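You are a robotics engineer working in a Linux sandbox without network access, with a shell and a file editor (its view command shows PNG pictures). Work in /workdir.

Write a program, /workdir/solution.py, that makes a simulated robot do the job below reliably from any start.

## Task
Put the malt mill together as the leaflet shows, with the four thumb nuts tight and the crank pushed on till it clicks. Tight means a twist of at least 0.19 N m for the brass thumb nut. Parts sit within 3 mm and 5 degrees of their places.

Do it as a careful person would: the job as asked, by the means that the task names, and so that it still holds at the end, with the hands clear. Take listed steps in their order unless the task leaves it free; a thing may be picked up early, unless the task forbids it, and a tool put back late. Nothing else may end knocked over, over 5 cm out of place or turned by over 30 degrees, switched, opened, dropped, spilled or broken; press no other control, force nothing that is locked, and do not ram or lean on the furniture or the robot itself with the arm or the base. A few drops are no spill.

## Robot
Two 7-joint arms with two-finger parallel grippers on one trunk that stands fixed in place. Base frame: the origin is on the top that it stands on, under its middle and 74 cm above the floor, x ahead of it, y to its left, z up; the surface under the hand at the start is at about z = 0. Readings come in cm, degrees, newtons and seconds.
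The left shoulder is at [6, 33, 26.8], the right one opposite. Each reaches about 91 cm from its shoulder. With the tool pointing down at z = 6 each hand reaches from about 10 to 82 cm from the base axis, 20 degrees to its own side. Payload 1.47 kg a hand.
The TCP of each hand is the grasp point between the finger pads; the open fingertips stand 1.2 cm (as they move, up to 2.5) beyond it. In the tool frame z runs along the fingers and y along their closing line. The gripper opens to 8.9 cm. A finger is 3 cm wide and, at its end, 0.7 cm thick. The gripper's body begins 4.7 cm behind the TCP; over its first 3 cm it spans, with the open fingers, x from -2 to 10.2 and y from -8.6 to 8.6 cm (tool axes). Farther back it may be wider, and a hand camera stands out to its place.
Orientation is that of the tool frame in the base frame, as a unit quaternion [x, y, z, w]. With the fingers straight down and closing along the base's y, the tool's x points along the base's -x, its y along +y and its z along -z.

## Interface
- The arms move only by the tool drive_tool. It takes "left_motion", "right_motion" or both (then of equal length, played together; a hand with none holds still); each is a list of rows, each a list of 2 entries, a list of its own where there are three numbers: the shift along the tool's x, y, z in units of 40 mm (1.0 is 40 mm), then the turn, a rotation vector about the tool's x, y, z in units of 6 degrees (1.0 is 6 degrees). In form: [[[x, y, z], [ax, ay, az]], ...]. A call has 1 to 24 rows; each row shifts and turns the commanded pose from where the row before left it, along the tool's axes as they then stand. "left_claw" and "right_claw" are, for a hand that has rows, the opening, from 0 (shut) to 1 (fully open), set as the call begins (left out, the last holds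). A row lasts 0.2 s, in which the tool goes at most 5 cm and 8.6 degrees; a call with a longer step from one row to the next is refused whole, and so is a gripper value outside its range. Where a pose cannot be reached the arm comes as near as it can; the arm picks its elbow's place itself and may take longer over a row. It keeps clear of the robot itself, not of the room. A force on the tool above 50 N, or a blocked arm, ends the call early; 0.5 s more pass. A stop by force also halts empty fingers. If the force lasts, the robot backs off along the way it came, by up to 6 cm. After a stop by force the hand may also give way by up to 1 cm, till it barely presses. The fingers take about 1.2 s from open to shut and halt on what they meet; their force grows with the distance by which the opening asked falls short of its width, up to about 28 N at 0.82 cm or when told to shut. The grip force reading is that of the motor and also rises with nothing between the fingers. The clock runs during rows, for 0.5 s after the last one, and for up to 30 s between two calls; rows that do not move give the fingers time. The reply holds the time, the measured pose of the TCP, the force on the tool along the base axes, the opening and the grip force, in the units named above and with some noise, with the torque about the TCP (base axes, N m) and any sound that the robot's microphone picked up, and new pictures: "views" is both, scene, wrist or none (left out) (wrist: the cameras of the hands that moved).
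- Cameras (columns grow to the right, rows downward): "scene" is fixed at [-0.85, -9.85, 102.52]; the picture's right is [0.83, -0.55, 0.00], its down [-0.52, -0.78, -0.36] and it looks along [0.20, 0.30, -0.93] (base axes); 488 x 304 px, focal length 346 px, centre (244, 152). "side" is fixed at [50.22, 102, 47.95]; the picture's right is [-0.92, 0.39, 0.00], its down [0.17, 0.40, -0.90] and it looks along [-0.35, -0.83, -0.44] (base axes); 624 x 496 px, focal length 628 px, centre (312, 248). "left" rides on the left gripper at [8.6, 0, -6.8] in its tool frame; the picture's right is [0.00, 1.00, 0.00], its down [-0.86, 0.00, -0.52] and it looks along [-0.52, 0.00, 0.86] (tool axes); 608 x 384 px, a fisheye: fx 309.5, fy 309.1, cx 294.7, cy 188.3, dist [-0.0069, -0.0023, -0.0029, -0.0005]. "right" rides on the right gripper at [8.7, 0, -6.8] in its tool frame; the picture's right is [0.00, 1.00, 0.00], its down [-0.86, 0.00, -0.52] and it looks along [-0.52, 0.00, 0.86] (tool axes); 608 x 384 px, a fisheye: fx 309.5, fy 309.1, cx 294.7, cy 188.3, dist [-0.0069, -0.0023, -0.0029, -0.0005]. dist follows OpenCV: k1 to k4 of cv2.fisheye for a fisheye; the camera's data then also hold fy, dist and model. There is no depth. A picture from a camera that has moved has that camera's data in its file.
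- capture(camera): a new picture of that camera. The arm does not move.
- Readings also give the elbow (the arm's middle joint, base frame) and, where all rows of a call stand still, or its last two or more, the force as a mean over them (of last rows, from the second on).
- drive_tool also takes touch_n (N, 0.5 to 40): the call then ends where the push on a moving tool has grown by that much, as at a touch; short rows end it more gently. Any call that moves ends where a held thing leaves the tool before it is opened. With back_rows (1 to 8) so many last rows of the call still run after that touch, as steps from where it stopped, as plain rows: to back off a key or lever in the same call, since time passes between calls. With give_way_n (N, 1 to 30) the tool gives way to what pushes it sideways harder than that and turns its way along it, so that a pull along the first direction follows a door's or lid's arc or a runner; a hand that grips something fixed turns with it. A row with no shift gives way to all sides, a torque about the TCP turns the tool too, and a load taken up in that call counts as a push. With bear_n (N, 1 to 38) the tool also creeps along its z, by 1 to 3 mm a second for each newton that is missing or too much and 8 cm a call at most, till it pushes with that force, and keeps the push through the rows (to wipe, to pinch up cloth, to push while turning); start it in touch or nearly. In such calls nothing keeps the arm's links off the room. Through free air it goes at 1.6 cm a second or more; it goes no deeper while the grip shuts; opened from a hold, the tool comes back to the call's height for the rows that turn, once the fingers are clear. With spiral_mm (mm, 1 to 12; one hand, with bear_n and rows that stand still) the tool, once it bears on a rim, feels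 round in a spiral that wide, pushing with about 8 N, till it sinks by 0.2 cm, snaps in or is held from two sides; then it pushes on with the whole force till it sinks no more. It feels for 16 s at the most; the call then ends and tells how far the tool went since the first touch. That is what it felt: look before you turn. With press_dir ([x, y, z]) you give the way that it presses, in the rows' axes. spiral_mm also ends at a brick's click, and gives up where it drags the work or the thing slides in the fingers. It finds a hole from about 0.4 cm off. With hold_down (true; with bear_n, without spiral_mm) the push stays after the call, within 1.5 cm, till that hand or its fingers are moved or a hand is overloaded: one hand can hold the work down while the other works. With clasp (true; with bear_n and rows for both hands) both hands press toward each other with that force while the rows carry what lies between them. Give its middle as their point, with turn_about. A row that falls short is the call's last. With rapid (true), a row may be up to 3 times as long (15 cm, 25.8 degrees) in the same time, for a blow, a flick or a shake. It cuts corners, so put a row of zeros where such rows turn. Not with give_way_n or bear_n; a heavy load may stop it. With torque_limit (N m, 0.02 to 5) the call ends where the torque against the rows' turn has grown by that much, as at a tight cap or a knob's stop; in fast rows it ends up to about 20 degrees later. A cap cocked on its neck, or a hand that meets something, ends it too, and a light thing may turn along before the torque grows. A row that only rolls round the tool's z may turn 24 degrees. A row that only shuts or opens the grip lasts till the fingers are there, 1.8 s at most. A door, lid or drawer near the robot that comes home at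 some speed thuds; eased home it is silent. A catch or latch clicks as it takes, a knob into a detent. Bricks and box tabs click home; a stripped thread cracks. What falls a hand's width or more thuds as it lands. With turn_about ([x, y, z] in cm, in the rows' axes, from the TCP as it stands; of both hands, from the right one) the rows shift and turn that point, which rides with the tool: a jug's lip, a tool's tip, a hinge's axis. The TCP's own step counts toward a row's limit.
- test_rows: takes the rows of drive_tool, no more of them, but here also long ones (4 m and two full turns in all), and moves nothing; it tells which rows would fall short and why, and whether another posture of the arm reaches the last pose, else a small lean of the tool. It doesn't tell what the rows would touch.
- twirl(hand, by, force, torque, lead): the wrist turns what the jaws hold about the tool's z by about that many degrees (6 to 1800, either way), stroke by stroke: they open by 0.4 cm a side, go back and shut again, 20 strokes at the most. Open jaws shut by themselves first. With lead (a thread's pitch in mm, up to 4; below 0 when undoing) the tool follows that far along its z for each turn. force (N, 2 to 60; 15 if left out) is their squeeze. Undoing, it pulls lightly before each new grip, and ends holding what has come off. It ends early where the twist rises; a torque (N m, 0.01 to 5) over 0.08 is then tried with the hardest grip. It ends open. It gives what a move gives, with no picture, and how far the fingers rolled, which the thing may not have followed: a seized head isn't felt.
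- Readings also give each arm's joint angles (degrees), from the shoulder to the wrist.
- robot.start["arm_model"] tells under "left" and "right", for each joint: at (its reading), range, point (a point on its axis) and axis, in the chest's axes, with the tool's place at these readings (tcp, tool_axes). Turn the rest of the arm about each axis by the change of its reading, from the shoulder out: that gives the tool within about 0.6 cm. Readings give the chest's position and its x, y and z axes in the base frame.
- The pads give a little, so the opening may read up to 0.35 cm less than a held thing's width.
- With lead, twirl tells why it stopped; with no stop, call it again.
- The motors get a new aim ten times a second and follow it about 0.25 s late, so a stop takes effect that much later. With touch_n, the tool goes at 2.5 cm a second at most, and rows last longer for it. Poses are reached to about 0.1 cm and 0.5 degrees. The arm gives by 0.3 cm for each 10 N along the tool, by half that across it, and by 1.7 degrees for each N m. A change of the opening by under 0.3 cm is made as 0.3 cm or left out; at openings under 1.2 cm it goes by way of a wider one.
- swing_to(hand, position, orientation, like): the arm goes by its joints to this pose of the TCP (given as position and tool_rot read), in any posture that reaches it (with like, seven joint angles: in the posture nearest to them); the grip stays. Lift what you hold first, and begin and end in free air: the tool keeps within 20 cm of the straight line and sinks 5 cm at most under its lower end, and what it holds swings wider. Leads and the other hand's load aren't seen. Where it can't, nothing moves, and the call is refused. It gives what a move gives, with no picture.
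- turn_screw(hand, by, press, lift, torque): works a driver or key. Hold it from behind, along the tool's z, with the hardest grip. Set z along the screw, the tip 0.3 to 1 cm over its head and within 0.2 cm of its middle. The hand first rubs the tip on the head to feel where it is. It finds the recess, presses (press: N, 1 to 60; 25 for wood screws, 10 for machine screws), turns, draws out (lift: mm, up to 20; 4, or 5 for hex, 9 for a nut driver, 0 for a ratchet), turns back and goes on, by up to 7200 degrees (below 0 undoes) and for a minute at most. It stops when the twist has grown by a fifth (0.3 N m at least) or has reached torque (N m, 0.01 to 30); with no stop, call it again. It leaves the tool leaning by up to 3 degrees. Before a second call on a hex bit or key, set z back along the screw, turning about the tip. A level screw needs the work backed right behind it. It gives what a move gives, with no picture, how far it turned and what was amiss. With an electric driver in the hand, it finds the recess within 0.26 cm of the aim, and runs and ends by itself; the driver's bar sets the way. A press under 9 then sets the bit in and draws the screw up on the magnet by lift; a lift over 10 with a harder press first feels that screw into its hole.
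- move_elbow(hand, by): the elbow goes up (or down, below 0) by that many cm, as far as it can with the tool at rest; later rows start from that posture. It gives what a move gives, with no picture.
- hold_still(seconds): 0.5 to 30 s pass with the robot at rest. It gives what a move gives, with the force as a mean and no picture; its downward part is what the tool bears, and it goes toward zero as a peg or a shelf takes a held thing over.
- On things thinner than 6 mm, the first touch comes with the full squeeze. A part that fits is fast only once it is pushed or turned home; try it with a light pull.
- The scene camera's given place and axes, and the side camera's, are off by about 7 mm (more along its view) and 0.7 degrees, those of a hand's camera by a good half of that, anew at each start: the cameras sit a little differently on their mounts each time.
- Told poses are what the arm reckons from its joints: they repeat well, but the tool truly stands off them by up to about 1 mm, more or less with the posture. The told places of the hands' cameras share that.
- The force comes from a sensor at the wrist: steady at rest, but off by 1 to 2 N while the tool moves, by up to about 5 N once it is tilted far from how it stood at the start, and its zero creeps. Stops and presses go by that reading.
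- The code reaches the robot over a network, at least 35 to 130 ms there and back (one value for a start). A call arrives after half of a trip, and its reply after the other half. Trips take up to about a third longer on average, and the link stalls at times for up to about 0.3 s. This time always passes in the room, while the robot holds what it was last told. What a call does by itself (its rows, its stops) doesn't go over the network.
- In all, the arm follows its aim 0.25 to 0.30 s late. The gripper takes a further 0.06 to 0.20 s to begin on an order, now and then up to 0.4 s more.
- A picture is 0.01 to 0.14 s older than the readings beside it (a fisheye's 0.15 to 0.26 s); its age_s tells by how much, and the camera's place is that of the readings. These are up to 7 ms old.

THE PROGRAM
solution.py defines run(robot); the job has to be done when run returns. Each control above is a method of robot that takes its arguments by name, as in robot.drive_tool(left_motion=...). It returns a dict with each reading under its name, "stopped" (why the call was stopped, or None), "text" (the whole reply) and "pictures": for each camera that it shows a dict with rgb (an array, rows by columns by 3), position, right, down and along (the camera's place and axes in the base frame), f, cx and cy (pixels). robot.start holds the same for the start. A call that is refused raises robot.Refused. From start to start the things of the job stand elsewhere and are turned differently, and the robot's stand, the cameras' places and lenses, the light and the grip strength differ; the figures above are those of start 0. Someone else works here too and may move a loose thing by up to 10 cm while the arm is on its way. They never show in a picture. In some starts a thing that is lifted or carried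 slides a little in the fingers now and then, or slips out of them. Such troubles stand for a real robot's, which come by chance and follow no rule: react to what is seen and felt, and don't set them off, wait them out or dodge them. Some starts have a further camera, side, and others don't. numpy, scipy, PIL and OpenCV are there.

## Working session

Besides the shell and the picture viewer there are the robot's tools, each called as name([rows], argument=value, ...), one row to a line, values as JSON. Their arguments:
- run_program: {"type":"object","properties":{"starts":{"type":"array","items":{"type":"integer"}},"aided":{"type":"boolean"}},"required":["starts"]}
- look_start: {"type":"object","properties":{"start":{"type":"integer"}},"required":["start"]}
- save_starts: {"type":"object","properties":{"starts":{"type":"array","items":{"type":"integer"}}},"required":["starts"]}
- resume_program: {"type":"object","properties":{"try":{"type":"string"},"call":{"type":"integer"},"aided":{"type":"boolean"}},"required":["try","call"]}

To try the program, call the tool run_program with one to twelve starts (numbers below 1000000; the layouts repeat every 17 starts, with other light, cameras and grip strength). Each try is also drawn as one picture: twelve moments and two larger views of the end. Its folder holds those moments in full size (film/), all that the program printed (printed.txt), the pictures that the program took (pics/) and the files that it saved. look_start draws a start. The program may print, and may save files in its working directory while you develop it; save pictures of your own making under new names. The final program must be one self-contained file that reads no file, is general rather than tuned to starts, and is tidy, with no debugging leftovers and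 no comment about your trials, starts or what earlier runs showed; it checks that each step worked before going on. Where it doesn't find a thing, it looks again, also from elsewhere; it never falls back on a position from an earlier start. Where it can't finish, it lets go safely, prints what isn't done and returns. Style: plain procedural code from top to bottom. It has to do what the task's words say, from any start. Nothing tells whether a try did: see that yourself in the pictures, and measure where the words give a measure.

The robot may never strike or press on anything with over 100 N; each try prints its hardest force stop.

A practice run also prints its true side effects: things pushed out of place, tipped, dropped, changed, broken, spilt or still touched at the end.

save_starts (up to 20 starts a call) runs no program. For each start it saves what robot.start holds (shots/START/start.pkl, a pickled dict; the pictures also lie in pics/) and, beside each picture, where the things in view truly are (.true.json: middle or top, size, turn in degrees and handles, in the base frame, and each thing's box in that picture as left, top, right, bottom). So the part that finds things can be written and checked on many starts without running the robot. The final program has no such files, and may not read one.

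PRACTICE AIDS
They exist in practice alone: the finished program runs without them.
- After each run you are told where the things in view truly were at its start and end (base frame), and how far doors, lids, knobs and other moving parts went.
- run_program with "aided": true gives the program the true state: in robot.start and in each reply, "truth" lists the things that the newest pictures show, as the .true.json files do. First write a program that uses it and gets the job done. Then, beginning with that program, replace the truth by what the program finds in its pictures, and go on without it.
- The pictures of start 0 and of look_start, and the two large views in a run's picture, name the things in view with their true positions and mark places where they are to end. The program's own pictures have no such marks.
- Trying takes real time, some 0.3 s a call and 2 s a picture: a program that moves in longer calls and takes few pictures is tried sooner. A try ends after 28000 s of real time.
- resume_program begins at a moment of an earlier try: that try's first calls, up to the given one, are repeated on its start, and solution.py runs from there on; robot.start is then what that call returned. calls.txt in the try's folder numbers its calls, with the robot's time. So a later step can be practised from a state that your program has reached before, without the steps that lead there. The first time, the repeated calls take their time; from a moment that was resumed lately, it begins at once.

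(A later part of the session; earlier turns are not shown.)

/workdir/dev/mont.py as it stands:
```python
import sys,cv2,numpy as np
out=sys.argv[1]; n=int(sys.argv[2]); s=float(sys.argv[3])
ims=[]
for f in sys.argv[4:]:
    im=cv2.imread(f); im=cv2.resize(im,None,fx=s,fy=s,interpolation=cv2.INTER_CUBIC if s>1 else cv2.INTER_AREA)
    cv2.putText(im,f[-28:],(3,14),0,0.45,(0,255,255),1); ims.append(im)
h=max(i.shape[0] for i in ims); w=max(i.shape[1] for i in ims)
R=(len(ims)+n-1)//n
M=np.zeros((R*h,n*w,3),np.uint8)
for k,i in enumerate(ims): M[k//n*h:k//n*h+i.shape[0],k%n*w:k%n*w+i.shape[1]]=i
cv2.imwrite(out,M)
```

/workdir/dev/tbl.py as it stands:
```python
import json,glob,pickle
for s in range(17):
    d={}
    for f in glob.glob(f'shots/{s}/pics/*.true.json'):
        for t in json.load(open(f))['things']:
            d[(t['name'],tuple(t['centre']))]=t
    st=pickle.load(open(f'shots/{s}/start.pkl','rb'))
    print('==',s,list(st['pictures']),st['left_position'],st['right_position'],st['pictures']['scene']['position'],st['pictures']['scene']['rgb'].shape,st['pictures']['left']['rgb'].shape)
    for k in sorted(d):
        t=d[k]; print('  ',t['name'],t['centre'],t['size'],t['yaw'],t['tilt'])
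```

View /workdir/v/a.png

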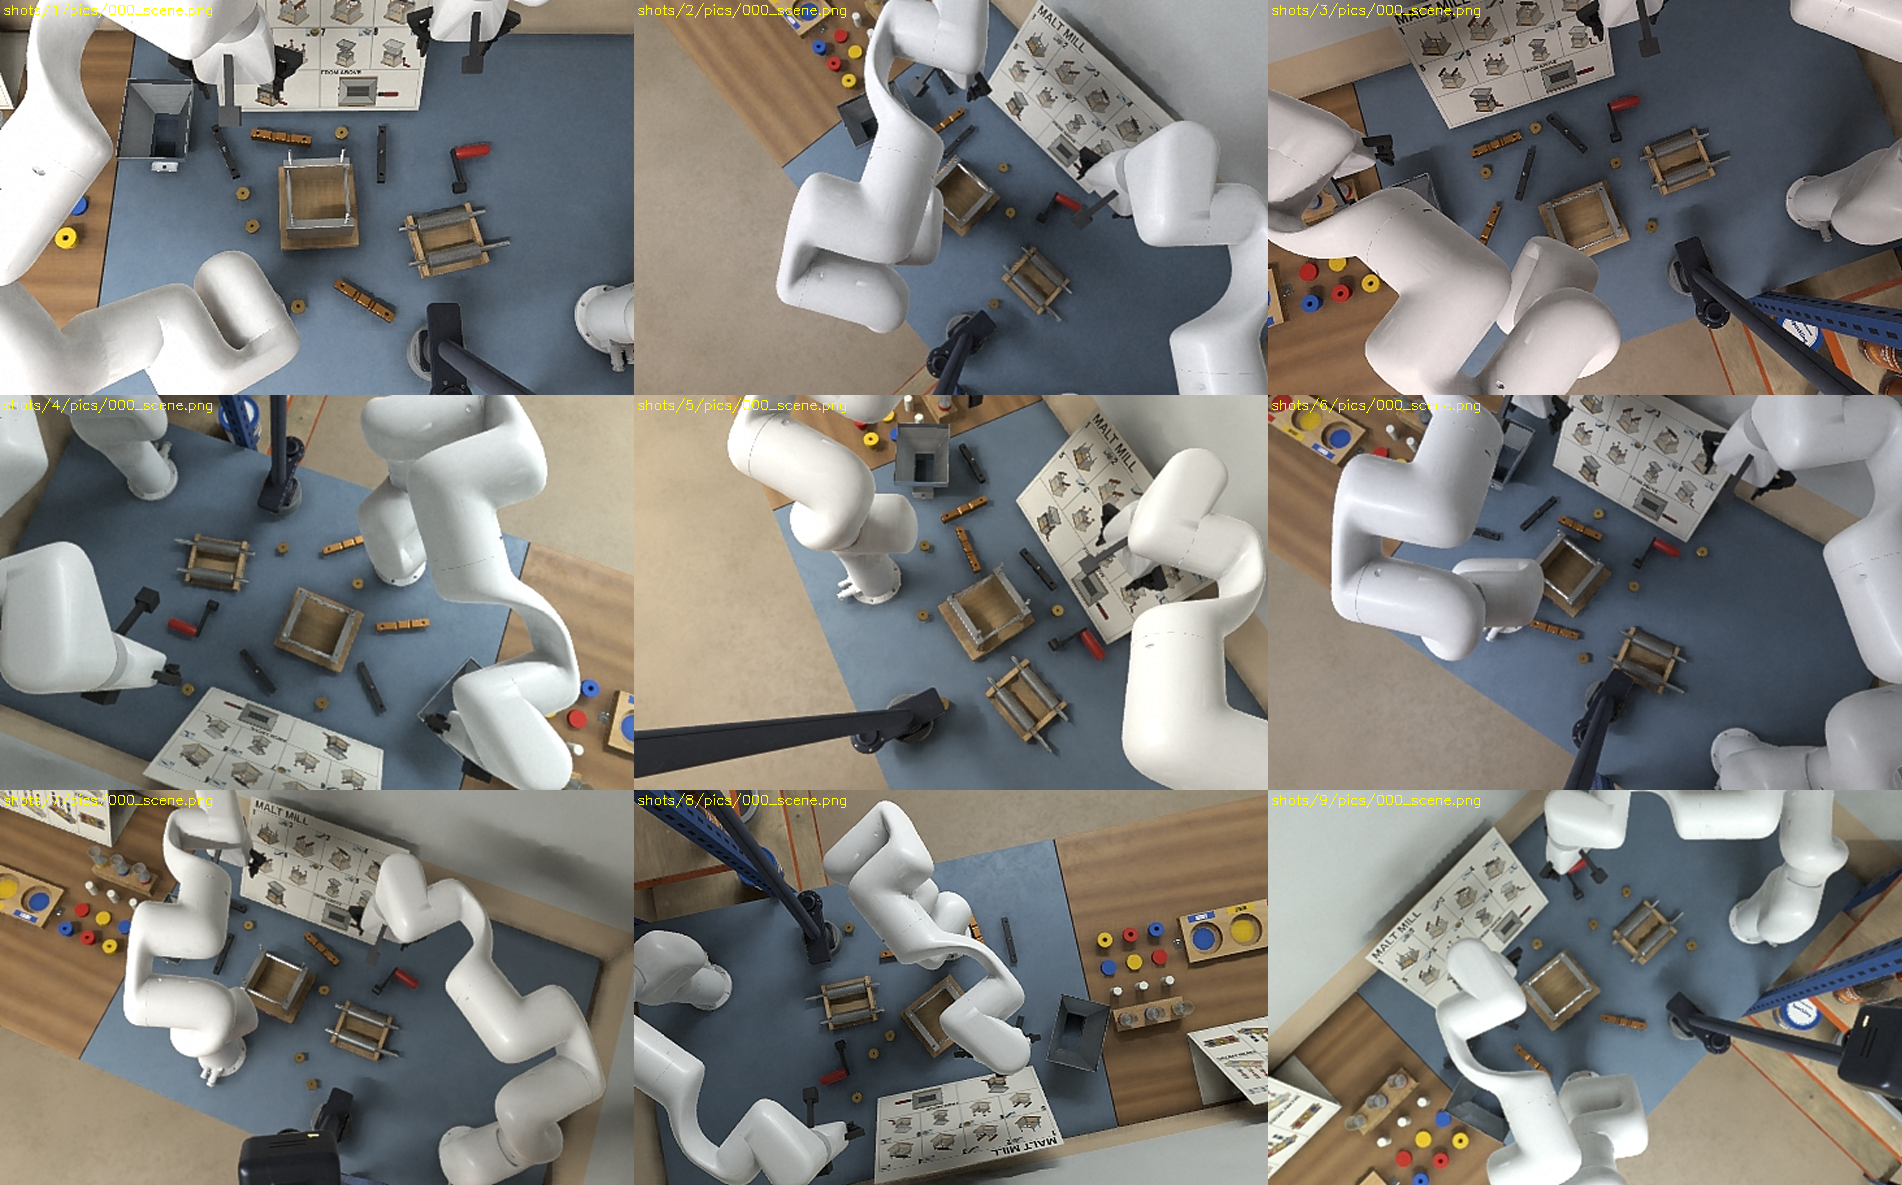

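View /workdir/v/b.png

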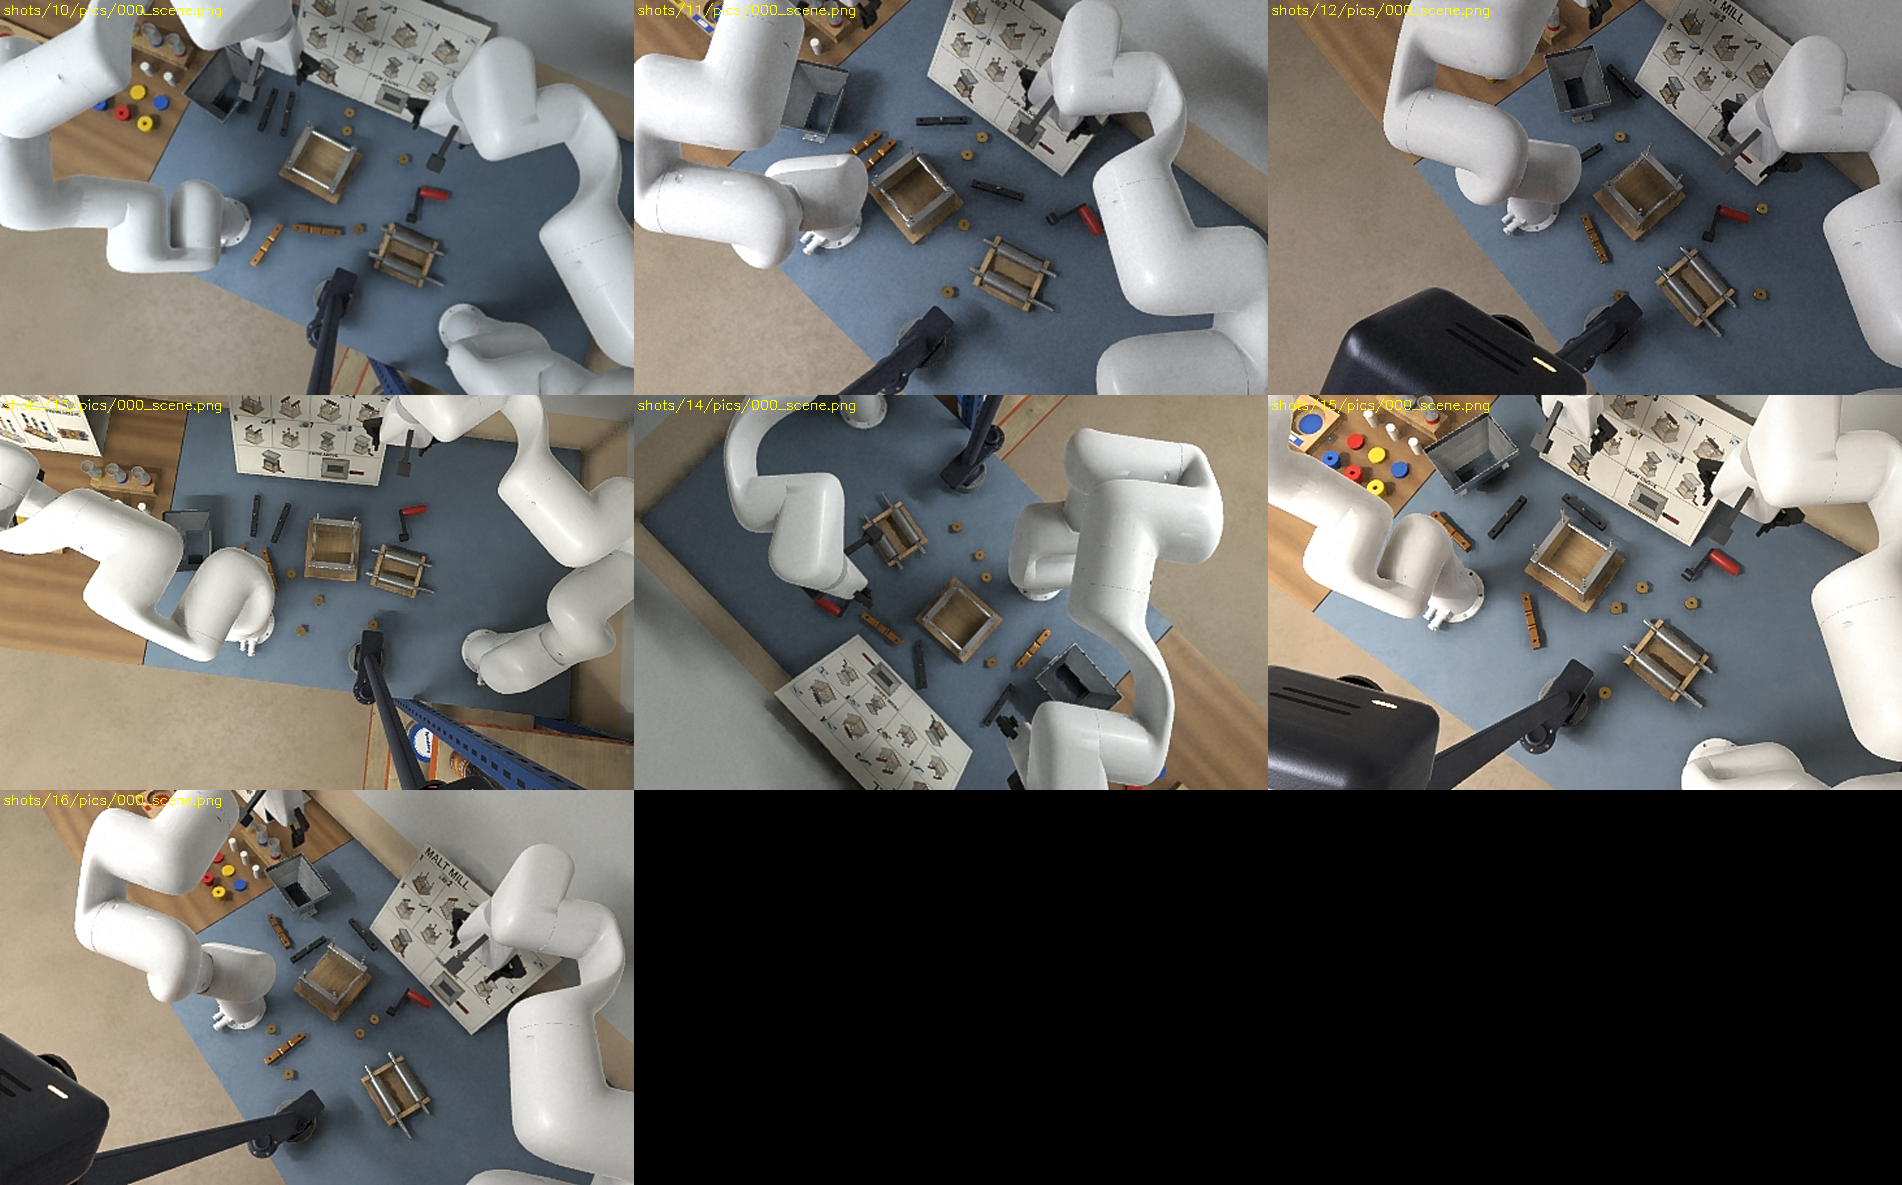

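View /workdir/v/c.png

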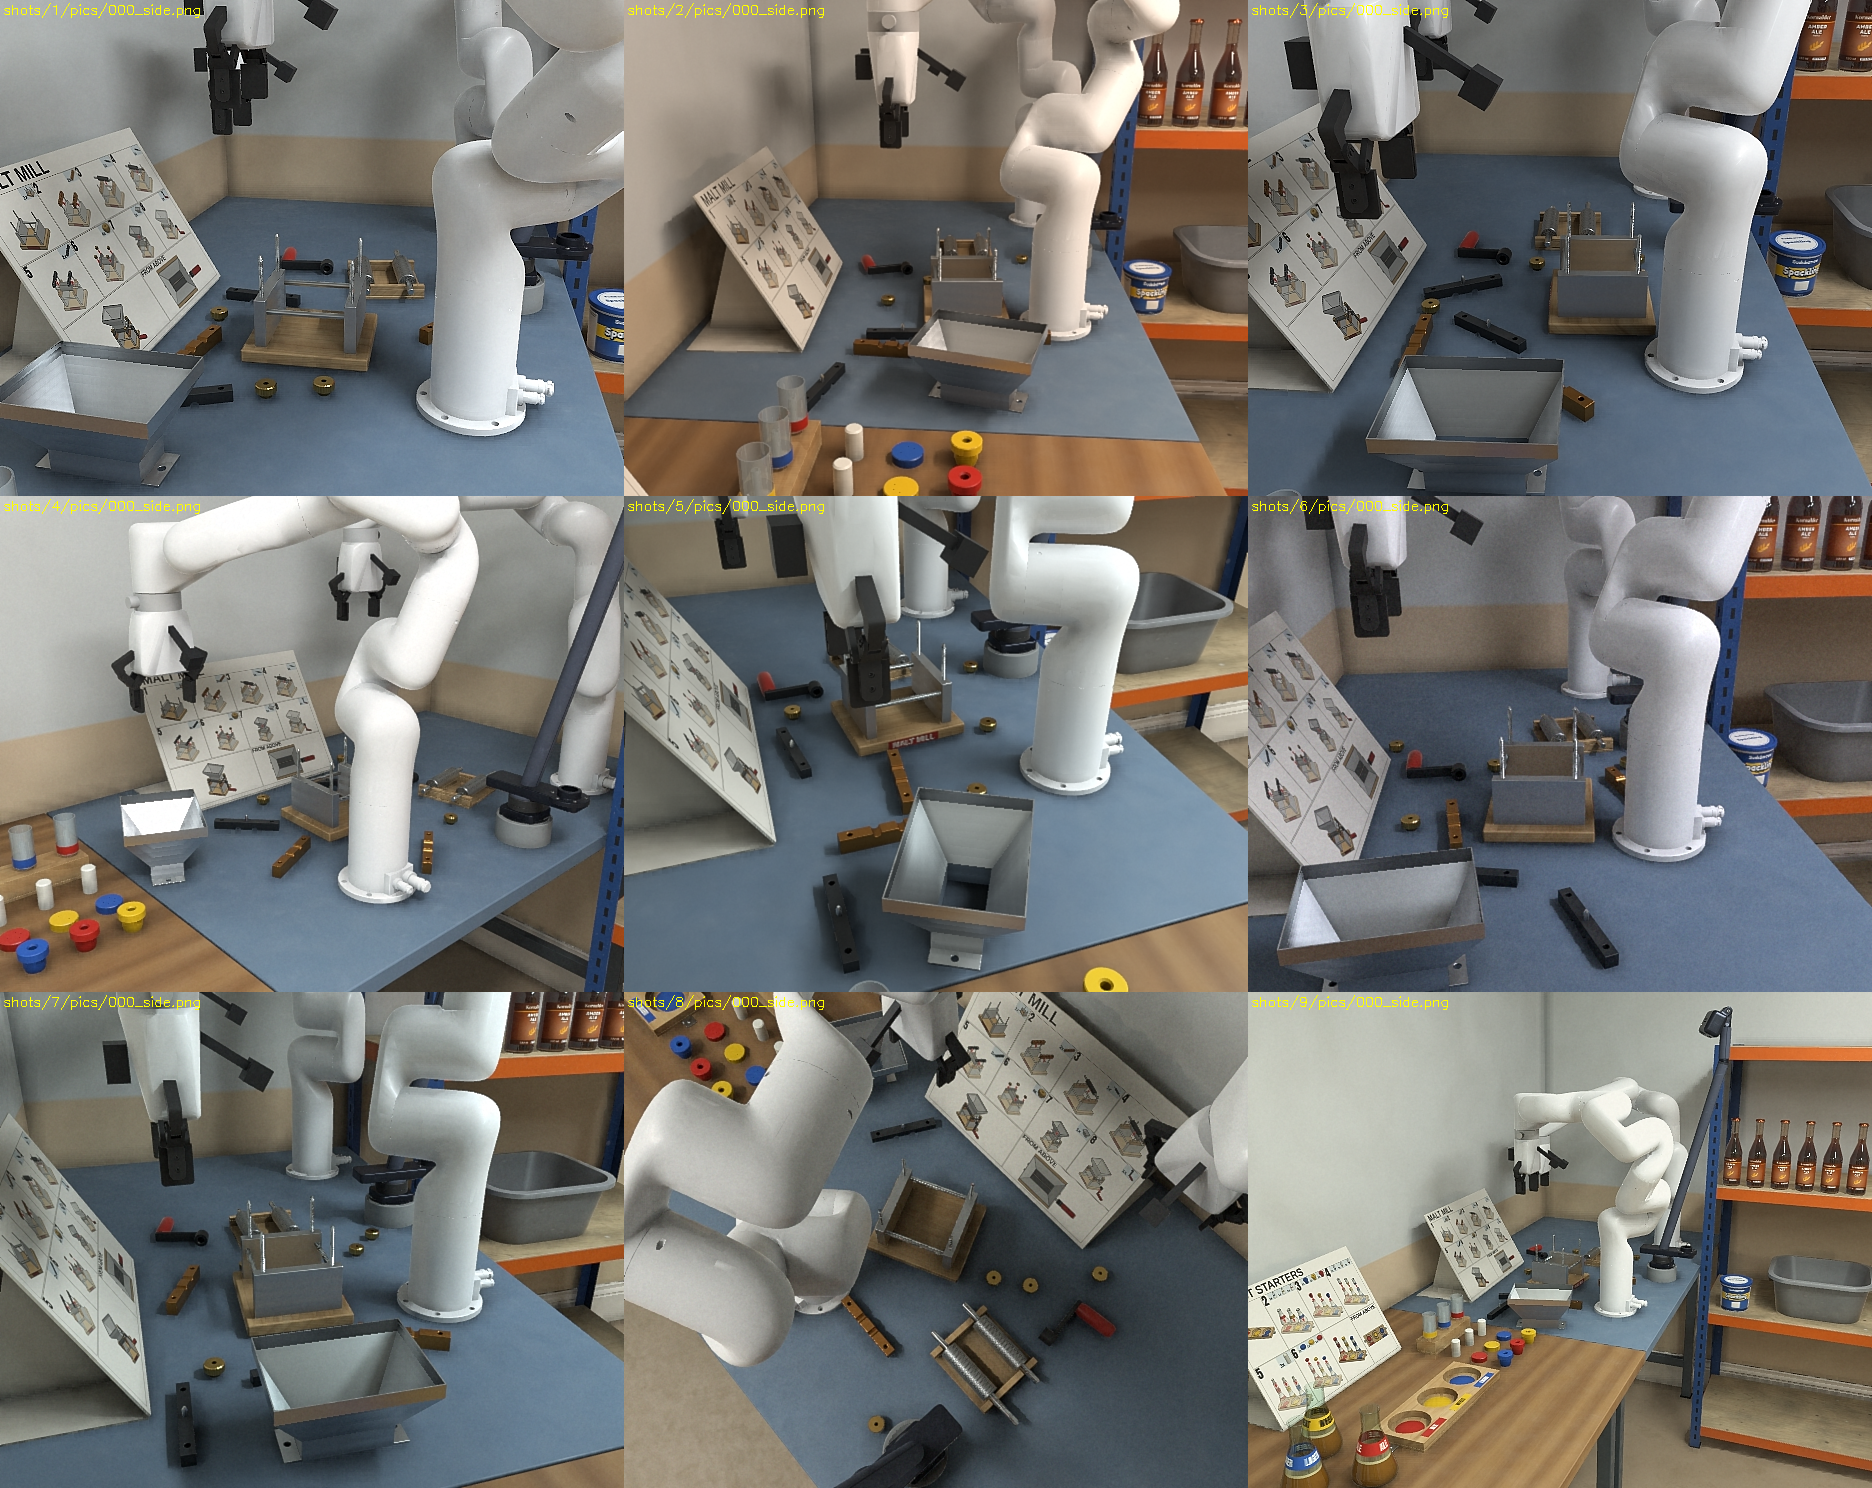

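look_start(start=1)

```text
t: 0.0
left_position: [33.28, 32.16, 36.03]
left_tool_rot: [-0.001, 1.0, 0.0, 0.0]
left_contact_force: [0.0, 0.0, 0.0]
left_ft_torque: [0.0, 0.0, 0.0]
left_finger_gap: 8.88
left_grip_force: 0.1
left_joint angles: [57.3, -51.1, -31.4, 127.4, -24.1, 98.4, -147.3]
left_elbow: [-2.51, 51.29, 48.69]
right_position: [46.22, -0.51, 27.74]
right_tool_rot: [-0.001, 1.0, 0.0, 0.0]
right_contact_force: [0.0, 0.0, 0.0]
right_ft_torque: [0.0, 0.0, 0.0]
right_finger_gap: 8.88
right_grip_force: 0.1
right_joint angles: [29.5, 7.8, 10.2, 99.5, -1.5, 72.9, -140.1]
right_elbow: [13.49, -27.7, 55.1]
chest position: [0.01, -0.01, 26.79]
chest axes: [[1.0, 0.0, 0.0], [0.0, 1.0, 0.0], [0.0, 0.0, 1.0]]
pictures: runs/002_start1/pics/000_scene.png, runs/002_start1/pics/000_right.png, runs/002_start1/pics/000_left.png, runs/002_start1/pics/000_side.png
```

```bash
cd /workdir; python3 dev/mont.py v/a.png 3 1 shots/{1,2,5,6,8,9,10,12,15,16,7,14}/pics/000_right.png; python3 -c "
import cv2
im=cv2.imread('v/a.png'); cv2.imwrite('v/a.png',im[::-1,::-1])"
```

```text
(no output)
```

View /workdir/v/a.png

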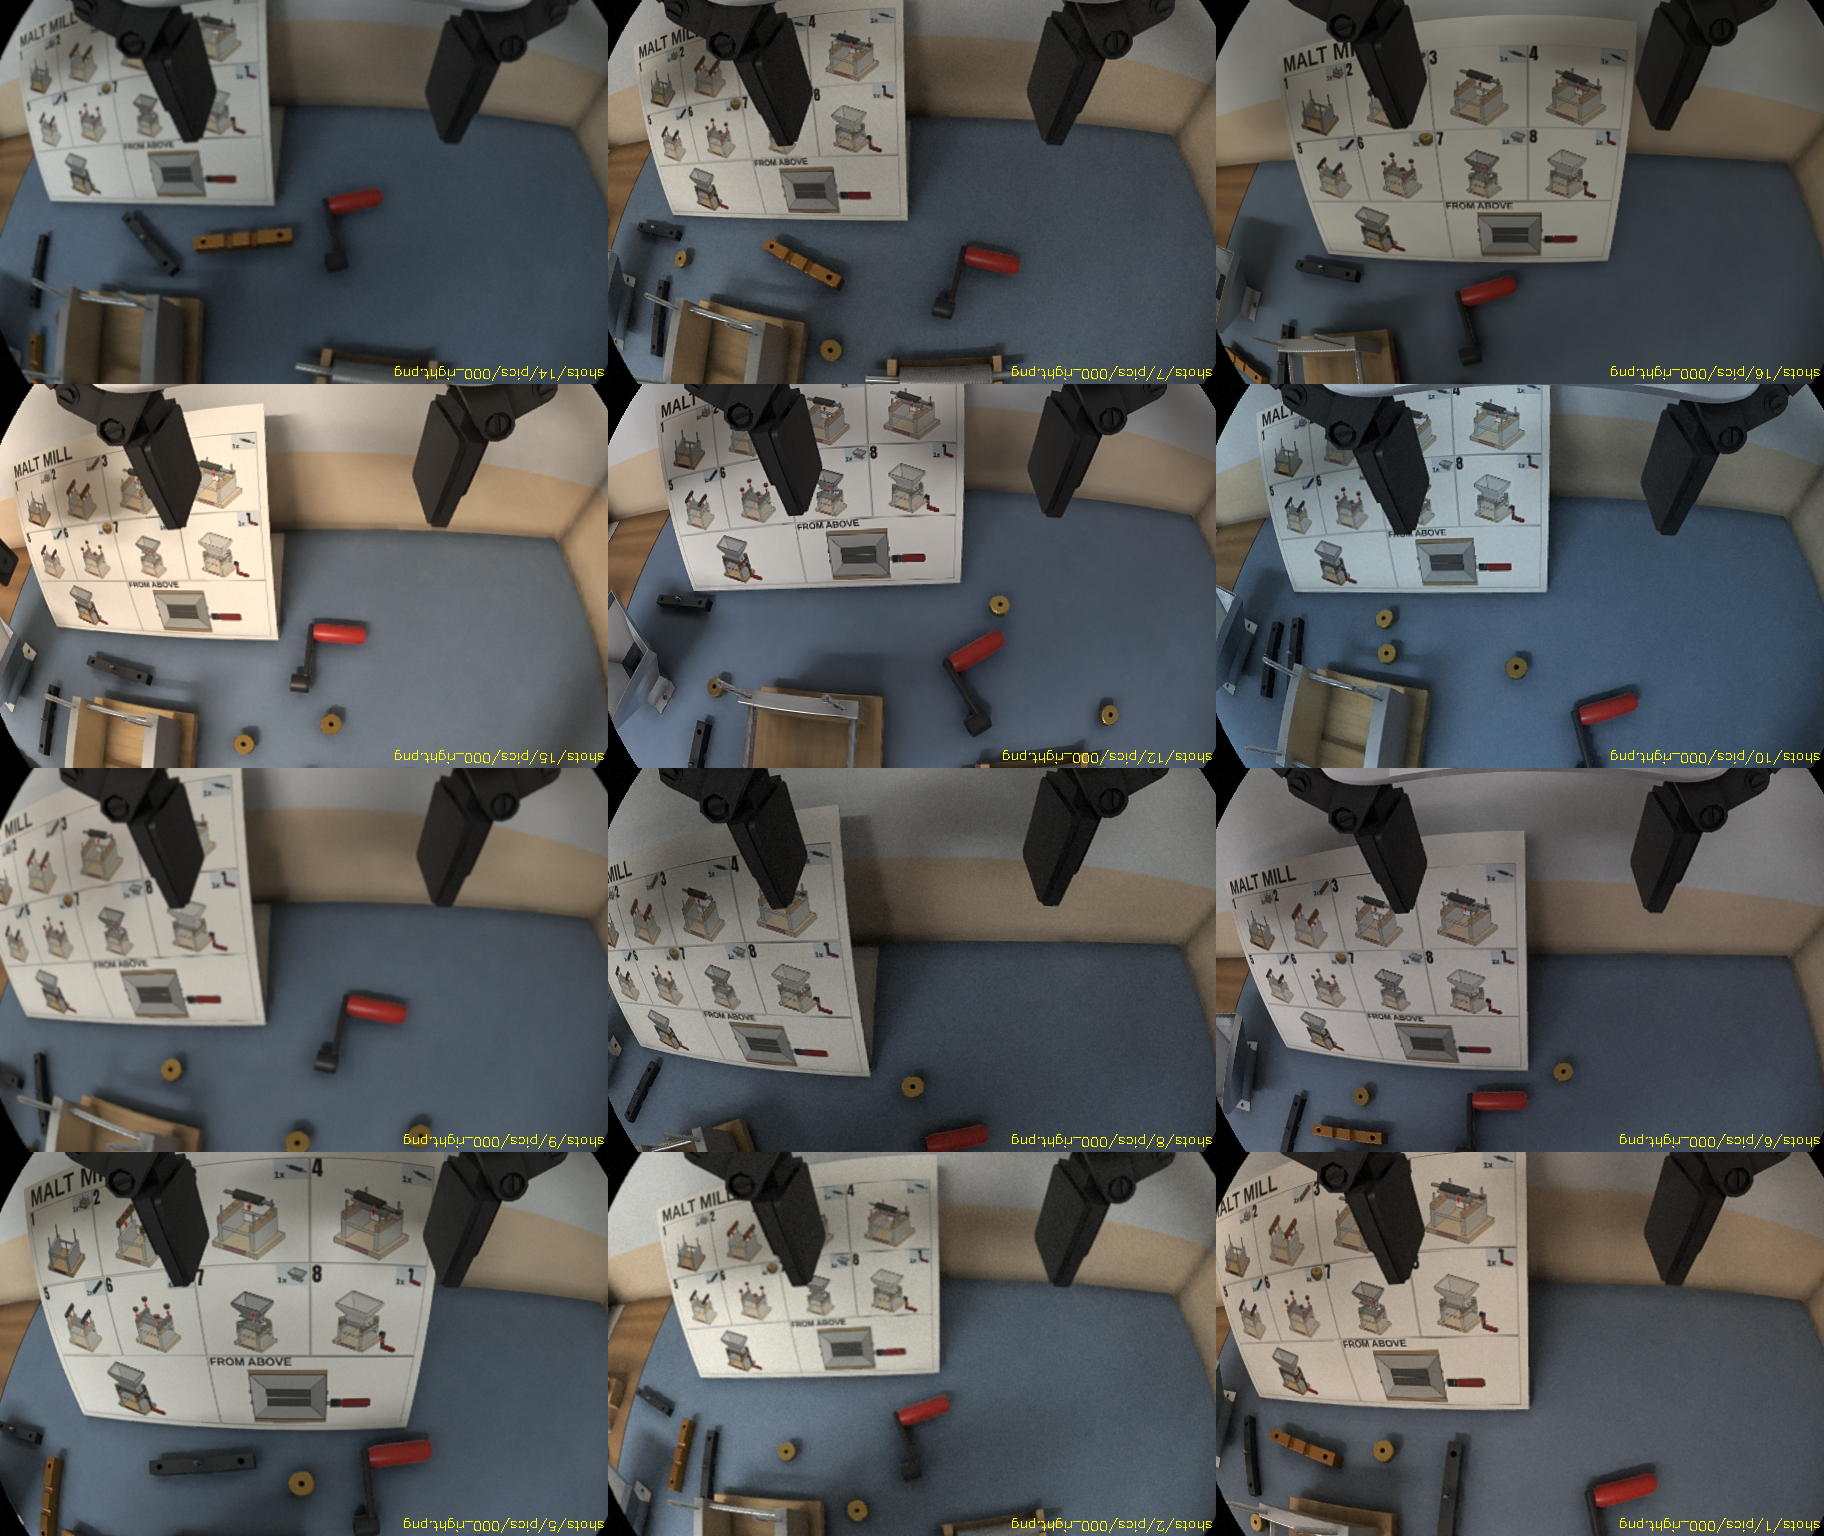

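save_starts(starts=[17,25,1008])

```text
shots/17: start.pkl, pics/000_scene.true.json, pics/000_right.true.json, pics/000_left.true.json, pics/000_side.true.json
shots/25: start.pkl, pics/000_scene.true.json, pics/000_right.true.json, pics/000_left.true.json, pics/000_side.true.json
shots/1008: start.pkl, pics/000_scene.true.json, pics/000_right.true.json, pics/000_left.true.json, pics/000_side.true.json
```

```bash
cd /workdir; cat > dev/base0.py <<'E'
import numpy as np, cv2, time, pickle, os
from scipy.spatial.transform import Rotation as Rot

def rz(a):
    return Rot.from_euler('z', a, degrees=True).as_matrix()
def ry(a):
    return Rot.from_euler('y', a, degrees=True).as_matrix()
def rx(a):
    return Rot.from_euler('x', a, degrees=True).as_matrix()
DOWN = np.diag([-1., 1., -1.])
S = {}
LOG = []
def note(r):
    S['r'] = r
    LOG.append({k: v for k, v in r.items()})
    return r
def pose(h):
    r = S['r']
    return np.array(r[h + '_position']), Rot.from_quat(r[h + '_tool_rot']).as_matrix()
def rows_to(p0, R0, p1, R1, step=4.5, turn=8.0):
    rv = Rot.from_matrix(R0.T @ R1).as_rotvec()
    n = int(max(1, np.ceil(np.linalg.norm(p1 - p0) / step), np.ceil(np.degrees(np.linalg.norm(rv)) / turn)))
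    rows = []; R = R0
    for i in range(n):
        rows.append([(R.T @ (p1 - p0) / n / 4).tolist(), (np.degrees(rv) / n / 6).tolist()])
        R = R @ Rot.from_rotvec(rv / n).as_matrix()
    return rows
def move(robot, h, p, R, **kw):
    p0, R0 = pose(h)
    rows = rows_to(p0, R0, np.array(p, float), R)
    for i in range(0, len(rows), 24):
        r = note(robot.drive_tool(**{h + '_motion': rows[i:i + 24]}, **kw))
    p1, R1 = pose(h)
    print('move', h, np.round(p, 2), 'err', np.round(p1 - p, 2), np.round(np.degrees(Rot.from_matrix(R.T @ R1).magnitude()), 2), r['stopped'], r[h + '_joint angles'], r['t'])
    return r
def snap(robot, h):
    robot.hold_still(seconds=0.5)
    return note(robot.capture(camera=h))
def view(robot, h, target, az, tilt, dist):
    R = rz(az) @ ry(tilt) @ DOWN
    cam = np.array([8.6, 0, -6.8]); al = np.array([-0.52, 0, 0.86])
    p = np.array(target) - R @ (cam + al * dist)
    move(robot, h, p, R)
    return snap(robot, h)
E
cat dev/base0.py > solution.py; cat >> solution.py <<'E'
def run(robot):
    note(robot.start)
    print(os.getcwd(), os.listdir('.'), os.path.exists('/workdir/dev'), os.cpu_count())
    t0=time.time(); a=np.random.rand(1000,1000); b=np.sort(a.ravel()); print('cpu',time.time()-t0)
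    try:
        move(robot,'left',[30,55,34],DOWN)
        r=view(robot,'right',[55,22,13],0,0,30); print(r['text'])
        r=move(robot,'right',[40,12,30],DOWN); print(r['text'])
        view(robot,'right',[57,10,17],0,-10,18)
        move(robot,'right',[40,0,30],DOWN)
        view(robot,'right',[41.3,-3.8,1.2],0,0,17)
        view(robot,'right',[41.3,-3.8,1.2],-60,0,15)
        move(robot,'right',[40,-10,25],rz(-60)@DOWN)
        view(robot,'right',[25.5,-10,2],0,15,22)
        view(robot,'right',[25.5,-10,2],0,30,25)
        view(robot,'right',[20.5,-19,2],0,0,14)
        view(robot,'right',[20.5,-19,2],80,0,14)
        view(robot,'right',[17,7.4,1],80,0,14)
        move(robot,'right',[30,5,30],rz(45)@DOWN)
        view(robot,'right',[33.3,16.6,8],0,0,25)
        view(robot,'right',[33.3,16.6,8],90,0,25)
        view(robot,'right',[33.3,16.6,8],45,25,25)
        r=robot.test_rows(right_motion=[[[0,0,-20],[0,0,0]],[[20,0,0],[0,0,0]]]); print(r)
    finally:
        pickle.dump(LOG,open('log.pkl','wb'))
E
```

```text
(no output)
```

run_program(starts=[0], aided=true)

```text
start 0: the program crashed; ended at 5 s after 4 calls; force stops 0; side effects: none; picture: runs/004_start0/film.png
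truly, at the start (base frame, cm): mill frame middle [33.3, 16.6, 7.3], turned 94.0 degrees; bronze bearing block middle [20.6, 33.4, 1.1], turned -56.0 degrees; black bearing bar middle [36.3, 33.8, 1.4], turned 90.0 degrees; bronze bearing block middle [17.9, 45.5, 1.1], turned 85.0 degrees; black bearing bar middle [36.1, 38.5, 1.4], turned -100.0 degrees; long drive roller middle [21.9, -10.5, 2.2], turned 169.0 degrees; short idler roller middle [29.0, -10.7, 2.2], turned 169.0 degrees; grain hopper middle [40.4, 54.5, 5.0], turned 32.0 degrees; brass thumb nut middle [5.9, -7.8, 0.9], turned 116.0 degrees; brass thumb nut middle [10.0, 16.8, 0.9], turned -28.0 degrees; brass thumb nut middle [5.8, 10.8, 0.9], turned -66.0 degrees; brass thumb nut middle [17.0, 7.4, 0.9], turned 160.0 degrees; red handled crank middle [41.3, -3.8, 1.2], turned -25.0 degrees; mill leaflet middle [59.1, 22.0, 13.3], turned -90.0 degrees; red banded airlock middle [42.2, 68.5, 5.5], turned 90.0 degrees; roller cradle middle [25.5, -10.0, 1.1], turned -101.0 degrees
truly, at the end (base frame, cm): mill frame middle [33.3, 16.6, 7.3], turned 94.0 degrees; bronze bearing block middle [20.6, 33.4, 1.1], turned -56.0 degrees; black bearing bar middle [36.3, 33.8, 1.4], turned 90.0 degrees; bronze bearing block middle [17.9, 45.5, 1.1], turned 85.0 degrees; black bearing bar middle [36.1, 38.5, 1.4], turned -100.0 degrees; long drive roller middle [21.9, -10.5, 2.2], turned 169.0 degrees; short idler roller middle [29.0, -10.7, 2.2], turned 169.0 degrees; grain hopper middle [40.4, 54.5, 5.0], turned 32.0 degrees; brass thumb nut middle [5.9, -7.8, 0.9], turned 116.0 degrees; brass thumb nut middle [10.0, 16.8, 0.9], turned -28.0 degrees; brass thumb nut middle [5.8, 10.8, 0.9], turned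 -66.0 degrees; brass thumb nut middle [17.0, 7.4, 0.9], turned 160.0 degrees; red handled crank middle [41.3, -3.8, 1.2], turned -25.0 degrees; mill leaflet middle [59.1, 22.0, 13.3], turned -90.0 degrees; red banded airlock middle [42.2, 68.5, 5.5], turned 90.0 degrees; white airlock bell middle [34.7, 68.5, 2.1], turned 90.0 degrees
/workdir/runs/004_start0 ['.link', 'solution.py', 'printed.txt', 'pics'] True 2
cpu 0.026354074478149414
move left [30 55 34] err [0.14 0.   0.01] 0.0 None [-38.5, -29.5, -2.9, 126.0, -1.5, 83.5, 139.2] 2.2
move right [48. 22. 32.] err [-0.5  -4.35 -0.68] 0.16 None [47.2, 52.3, 14.2, 24.8, -11.4, 103.5, -126.7] 4.3
taken
Traceback (most recent call last):
  File "solution.py", line 52, in run
    r=move(robot,'right',[40,12,30],DOWN); print(r['text'])
  File "solution.py", line 29, in move
    p0, R0 = pose(h)
             ~~~~^^^
  File "solution.py", line 19, in pose
    return np.array(r[h + '_position']), Rot.from_quat(r[h + '_tool_rot']).as_matrix()
                    ~^^^^^^^^^^^^^^^^^
KeyError: 'right_position'
```

```bash
cd /workdir; sed -i 's/range(17)/map(int,__import__("sys").argv[1:])/' dev/tbl.py; python3 dev/tbl.py 17 25 1008 | cut -c1-110 | grep -E "==|frame|block|crank"
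```

```text
== 17 ['scene', 'right', 'left', 'side'] [37.22, 52.03, 29.82] [46.1, 3.38, 29.75] [-11.86 -10.45 137.41] (304
   bronze bearing block [17.9, 45.5, 1.1] [1.6, 12.4, 2.2] 85.0 0
   bronze bearing block [20.6, 33.4, 1.1] [1.6, 12.4, 2.2] -56.0 0
   mill frame [33.3, 16.6, 7.3] [17.0, 15.0, 14.6] 94.0 0
   red handled crank [41.3, -3.8, 1.2] [9.8, 2.4, 9.2] -25.0 90
== 25 ['scene', 'right', 'left', 'side'] [42.01, 42.76, 31.82] [51.86, -1.22, 28.05] [ 36.94  15.52 143.89] (3
   bronze bearing block [6.7, 40.8, 1.1] [1.6, 12.4, 2.2] -80.0 0
   bronze bearing block [7.3, 20.5, 1.1] [1.6, 12.4, 2.2] 179.0 0
   mill frame [26.6, 27.1, 7.3] [17.0, 15.0, 14.6] 116.0 0
   red handled crank [32.7, -3.8, 1.2] [9.8, 2.4, 9.2] 9.0 90
== 1008 ['scene', 'right', 'left', 'side'] [33.76, 31.65, 36.29] [46.18, -2.53, 34.97] [ -0.95  22.19 107.49] 
   bronze bearing block [29.3, 29.8, 1.1] [1.6, 12.4, 2.2] -5.0 0
   bronze bearing block [33.5, 39.9, 1.1] [1.6, 12.4, 2.2] -89.0 0
   mill frame [25.5, 13.3, 7.3] [17.0, 15.0, 14.6] -174.0 0
   red handled crank [40.0, -3.0, 1.2] [9.8, 2.4, 9.2] 4.0 90
```

```bash
cd /workdir; python3 - <<'E'
s=open('dev/base0.py').read()
s=s.replace("""    S['r'] = r
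""","""    if 'left_position' in r: S['r'] = r
""").replace("    robot.hold_still(seconds=0.5)\n","    note(robot.hold_still(seconds=0.5))\n")
open('dev/base0.py','w').write(s)
E
cat dev/base0.py > solution.py; cat >> solution.py <<'E'
def run(robot):
    note(robot.start)
    try:
        r=view(robot,'left',[58,28,16],0,-20,22); print(r.keys(), r['text'])
        r=move(robot,'left',[30,55,34],DOWN); print(r['text'])
        view(robot,'right',[59,10,17],0,-20,19)
        view(robot,'right',[53,10,7],0,-20,17)
        move(robot,'right',[40,0,30],DOWN)
        view(robot,'right',[41.3,-3.8,1.2],0,0,17)
        view(robot,'right',[39,1,1.2],-100,-15,15)
        move(robot,'right',[40,-10,25],rz(-60)@DOWN)
        view(robot,'right',[25.5,-10,2],0,15,22)
        view(robot,'right',[25.5,-10,2],0,30,25)
        view(robot,'right',[20.5,-19,2],0,20,15)
        view(robot,'right',[20.5,-19,2],80,0,15)
        view(robot,'right',[17,7.4,1],80,0,14)
        move(robot,'right',[30,5,30],rz(45)@DOWN)
        view(robot,'right',[33.3,16.6,8],0,0,25)
        view(robot,'right',[33.3,16.6,8],90,0,25)
        view(robot,'right',[33.3,16.6,8],45,25,25)
        r=robot.test_rows(right_motion=[[[0,0,-20],[0,0,0]],[[20,0,0],[0,0,0]]]); print(r)
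        move(robot,'right',[35,-15,30],DOWN)
        view(robot,'left',[36,36,1.5],0,10,19)
        move(robot,'left',[30,45,25],DOWN)
        view(robot,'left',[40.4,54.5,5],32,10,28)
        view(robot,'left',[35,51,1],32,0,20)
        view(robot,'left',[40.4,54.5,5],120,10,28)
        move(robot,'left',[30,45,25],rz(90)@DOWN)
        view(robot,'left',[20.6,33.4,1.5],110,10,18)
    finally:
        pickle.dump(LOG,open('log.pkl','wb'))
E
```

```text
(no output)
```

run_program(starts=[0], aided=true)

```text
start 0: the program ran to its end; ended at 75 s after 62 calls; force stops 0; side effects: none; picture: runs/005_start0/film.png
truly, at the start (base frame, cm): mill frame middle [33.3, 16.6, 7.3], turned 94.0 degrees; bronze bearing block middle [20.6, 33.4, 1.1], turned -56.0 degrees; black bearing bar middle [36.3, 33.8, 1.4], turned 90.0 degrees; bronze bearing block middle [17.9, 45.5, 1.1], turned 85.0 degrees; black bearing bar middle [36.1, 38.5, 1.4], turned -100.0 degrees; long drive roller middle [21.9, -10.5, 2.2], turned 169.0 degrees; short idler roller middle [29.0, -10.7, 2.2], turned 169.0 degrees; grain hopper middle [40.4, 54.5, 5.0], turned 32.0 degrees; brass thumb nut middle [5.9, -7.8, 0.9], turned 116.0 degrees; brass thumb nut middle [10.0, 16.8, 0.9], turned -28.0 degrees; brass thumb nut middle [5.8, 10.8, 0.9], turned -66.0 degrees; brass thumb nut middle [17.0, 7.4, 0.9], turned 160.0 degrees; red handled crank middle [41.3, -3.8, 1.2], turned -25.0 degrees; mill leaflet middle [59.1, 22.0, 13.3], turned -90.0 degrees; red banded airlock middle [42.2, 68.5, 5.5], turned 90.0 degrees; roller cradle middle [25.5, -10.0, 1.1], turned -101.0 degrees
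truly, at the end (base frame, cm): mill frame middle [35.6, 15.6, 7.3], turned 108.0 degrees; bronze bearing block middle [20.6, 33.4, 1.1], turned -56.0 degrees; black bearing bar middle [36.3, 33.8, 1.4], turned 90.0 degrees; bronze bearing block middle [17.9, 45.5, 1.1], turned 85.0 degrees; black bearing bar middle [36.1, 38.5, 1.4], turned -100.0 degrees; long drive roller middle [21.9, -10.5, 2.2], turned 169.0 degrees; short idler roller middle [29.0, -10.7, 2.2], turned 169.0 degrees; grain hopper middle [40.4, 54.5, 5.0], turned 32.0 degrees; brass thumb nut middle [5.9, -7.8, 0.9], turned 116.0 degrees; brass thumb nut middle [10.0, 16.8, 0.9], turned -28.0 degrees; brass thumb nut middle [5.8, 10.8, 0.9], turned -66.0 degrees; brass thumb nut middle [17.0, 7.4, 0.9], turned 160.0 degrees; red handled crank middle [41.3, -3.8, 1.2], turned -25.0 degrees; roller cradle middle [25.5, -10.0, 1.1], turned -101.0 degrees; yellow bung middle [20.7, 68.5, 1.6], turned 90.0 degrees; blue dust cap middle [28.0, 68.5, 0.6], turned 90.0 degrees
1.9, -10.5, 2.2], 'size': [3.0, 3.0, 20.0], 'yaw': 169.0, 'tilt': 90, 'foot_top_z': [0.4, 3.9]}, {'name': 'short idler roller', 'centre': [29.0, -10.7, 2.2], 'size': [3.0, 3.0, 17.6], 'yaw': 169.0, 'tilt': 90, 'foot_top_z': [0.4, 3.9]}, {'name': 'grain hopper', 'centre': [40.4, 54.5, 5.0], 'size': [17.0, 12.8, 10.0], 'yaw': 32.0, 'tilt': 0, 'foot_top_z': [0.0, 10.0]}, {'name': 'brass thumb nut', 'centre': [5.9, -7.8, 0.9], 'size': [2.6, 2.5, 1.7], 'yaw': 116.0, 'tilt': 0, 'foot_top_z': [0.0, 1.7]}, {'name': 'brass thumb nut', 'centre': [10.0, 16.8, 0.9], 'size': [2.6, 2.5, 1.7], 'yaw': -28.0, 'tilt': 0, 'foot_top_z': [0.0, 1.7]}, {'name': 'brass thumb nut', 'centre': [5.8, 10.8, 0.9], 'size': [2.6, 2.5, 1.7], 'yaw': -66.0, 'tilt':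 0, 'foot_top_z': [0.0, 1.7]}, {'name': 'brass thumb nut', 'centre': [17.0, 7.4, 0.9], 'size': [2.6, 2.5, 1.7], 'yaw': 160.0, 'tilt': 0, 'foot_top_z': [0.0, 1.7]}, {'name': 'red handled crank', 'centre': [41.3, -3.8, 1.2], 'size': [9.8, 2.4, 9.2], 'yaw': -25.0, 'tilt': 90, 'foot_top_z': [0.0, 2.4]}, {'name': 'mill leaflet', 'centre': [59.1, 22.0, 13.3], 'size': [42.0, 19.3, 26.5], 'yaw': -90.0, 'tilt': 0, 'foot_top_z': [0.0, 26.5]}, {'name': 'red banded airlock', 'centre': [42.2, 68.5, 5.5], 'size': [3.4, 3.4, 9.4], 'yaw': 90.0, 'tilt': 0, 'foot_top_z': [0.8, 10.2]}, {'name': 'white airlock bell', 'centre': [34.7, 68.5, 2.1], 'size': [2.2, 2.1, 4.2], 'yaw': 90.0, 'tilt': 0, 'foot_top_z': [0.0, 4.2]}], 'pictures': {}}
move right [ 35 -15  30] err [-0.17  0.04 -0.08] 0.38 None [-75.8, 50.7, 131.1, 128.1, -35.8, 90.6, -111.8] 56.0
move left [36.4  36.   11.12] err [ 0.02 -0.02 -0.01] 0.26 None [-31.5, -15.0, 26.6, 150.5, 7.0, 53.0, 168.8] 58.7
move left [30 45 25] err [ 0.   -0.05  0.07] 0.53 None [-36.2, -42.5, 7.6, 148.5, 5.5, 74.0, 148.3] 62.0
move left [37.97 52.98 23.05] err [ 0.02 -0.03 -0.04] 0.29 None [-63.6, -11.0, 29.8, 125.2, 4.9, 74.6, 175.5] 63.6
move left [33.47 50.05 11.4 ] err [0.06 0.04 0.07] 0.12 None [-59.1, -20.0, 28.3, 155.3, 13.7, 43.2, 169.8] 66.0
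move left [41.83 52.02 23.05] err [-3.37 -0.59 -2.57] 32.96 stopped in row 9 (left hand): the arm was blocked (upper arm on something outside); the commanded pose is now the measured one [-142.7, -100.0, 53.8, 129.8, 76.9, 129.5, 175.1] 70.3
move left [30 45 25] err [-0.05 -0.03 -0.03] 0.47 None [-133.4, -104.1, 39.7, 140.0, 56.7, 131.6, 170.3] 72.7
move left [20.34 34.11 10.18] err [ 6.45  7.32 10.05] 15.14 None [-127.5, -113.6, 41.2, 150.9, 56.0, 136.5, 175.1] 73.8
```

```bash
cd /workdir; ls runs/*/ ; ls runs/005*/pics
```

```text
runs/002_start1/:
pics

runs/004_start0/:
calls.txt
film
film.png
log.pkl
pics
printed.txt
solution.py

runs/005_start0/:
calls.txt
film
film.png
log.pkl
pics
printed.txt
solution.py
000_left.json
000_left.png
000_right.json
000_right.png
000_scene.json
000_scene.png
000_side.json
000_side.png
003_left.json
003_left.png
008_right.json
008_right.png
011_right.json
011_right.png
016_right.json
016_right.png
020_right.json
020_right.png
025_right.json
025_right.png
028_right.json
028_right.png
032_right.json
032_right.png
036_right.json
036_right.png
039_right.json
039_right.png
044_right.json
044_right.png
048_right.json
048_right.png
051_right.json
051_right.png
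058_left.json
058_left.png
063_left.json
063_left.png
066_left.json
066_left.png
070_left.json
070_left.png
074_left.json
074_left.png
```

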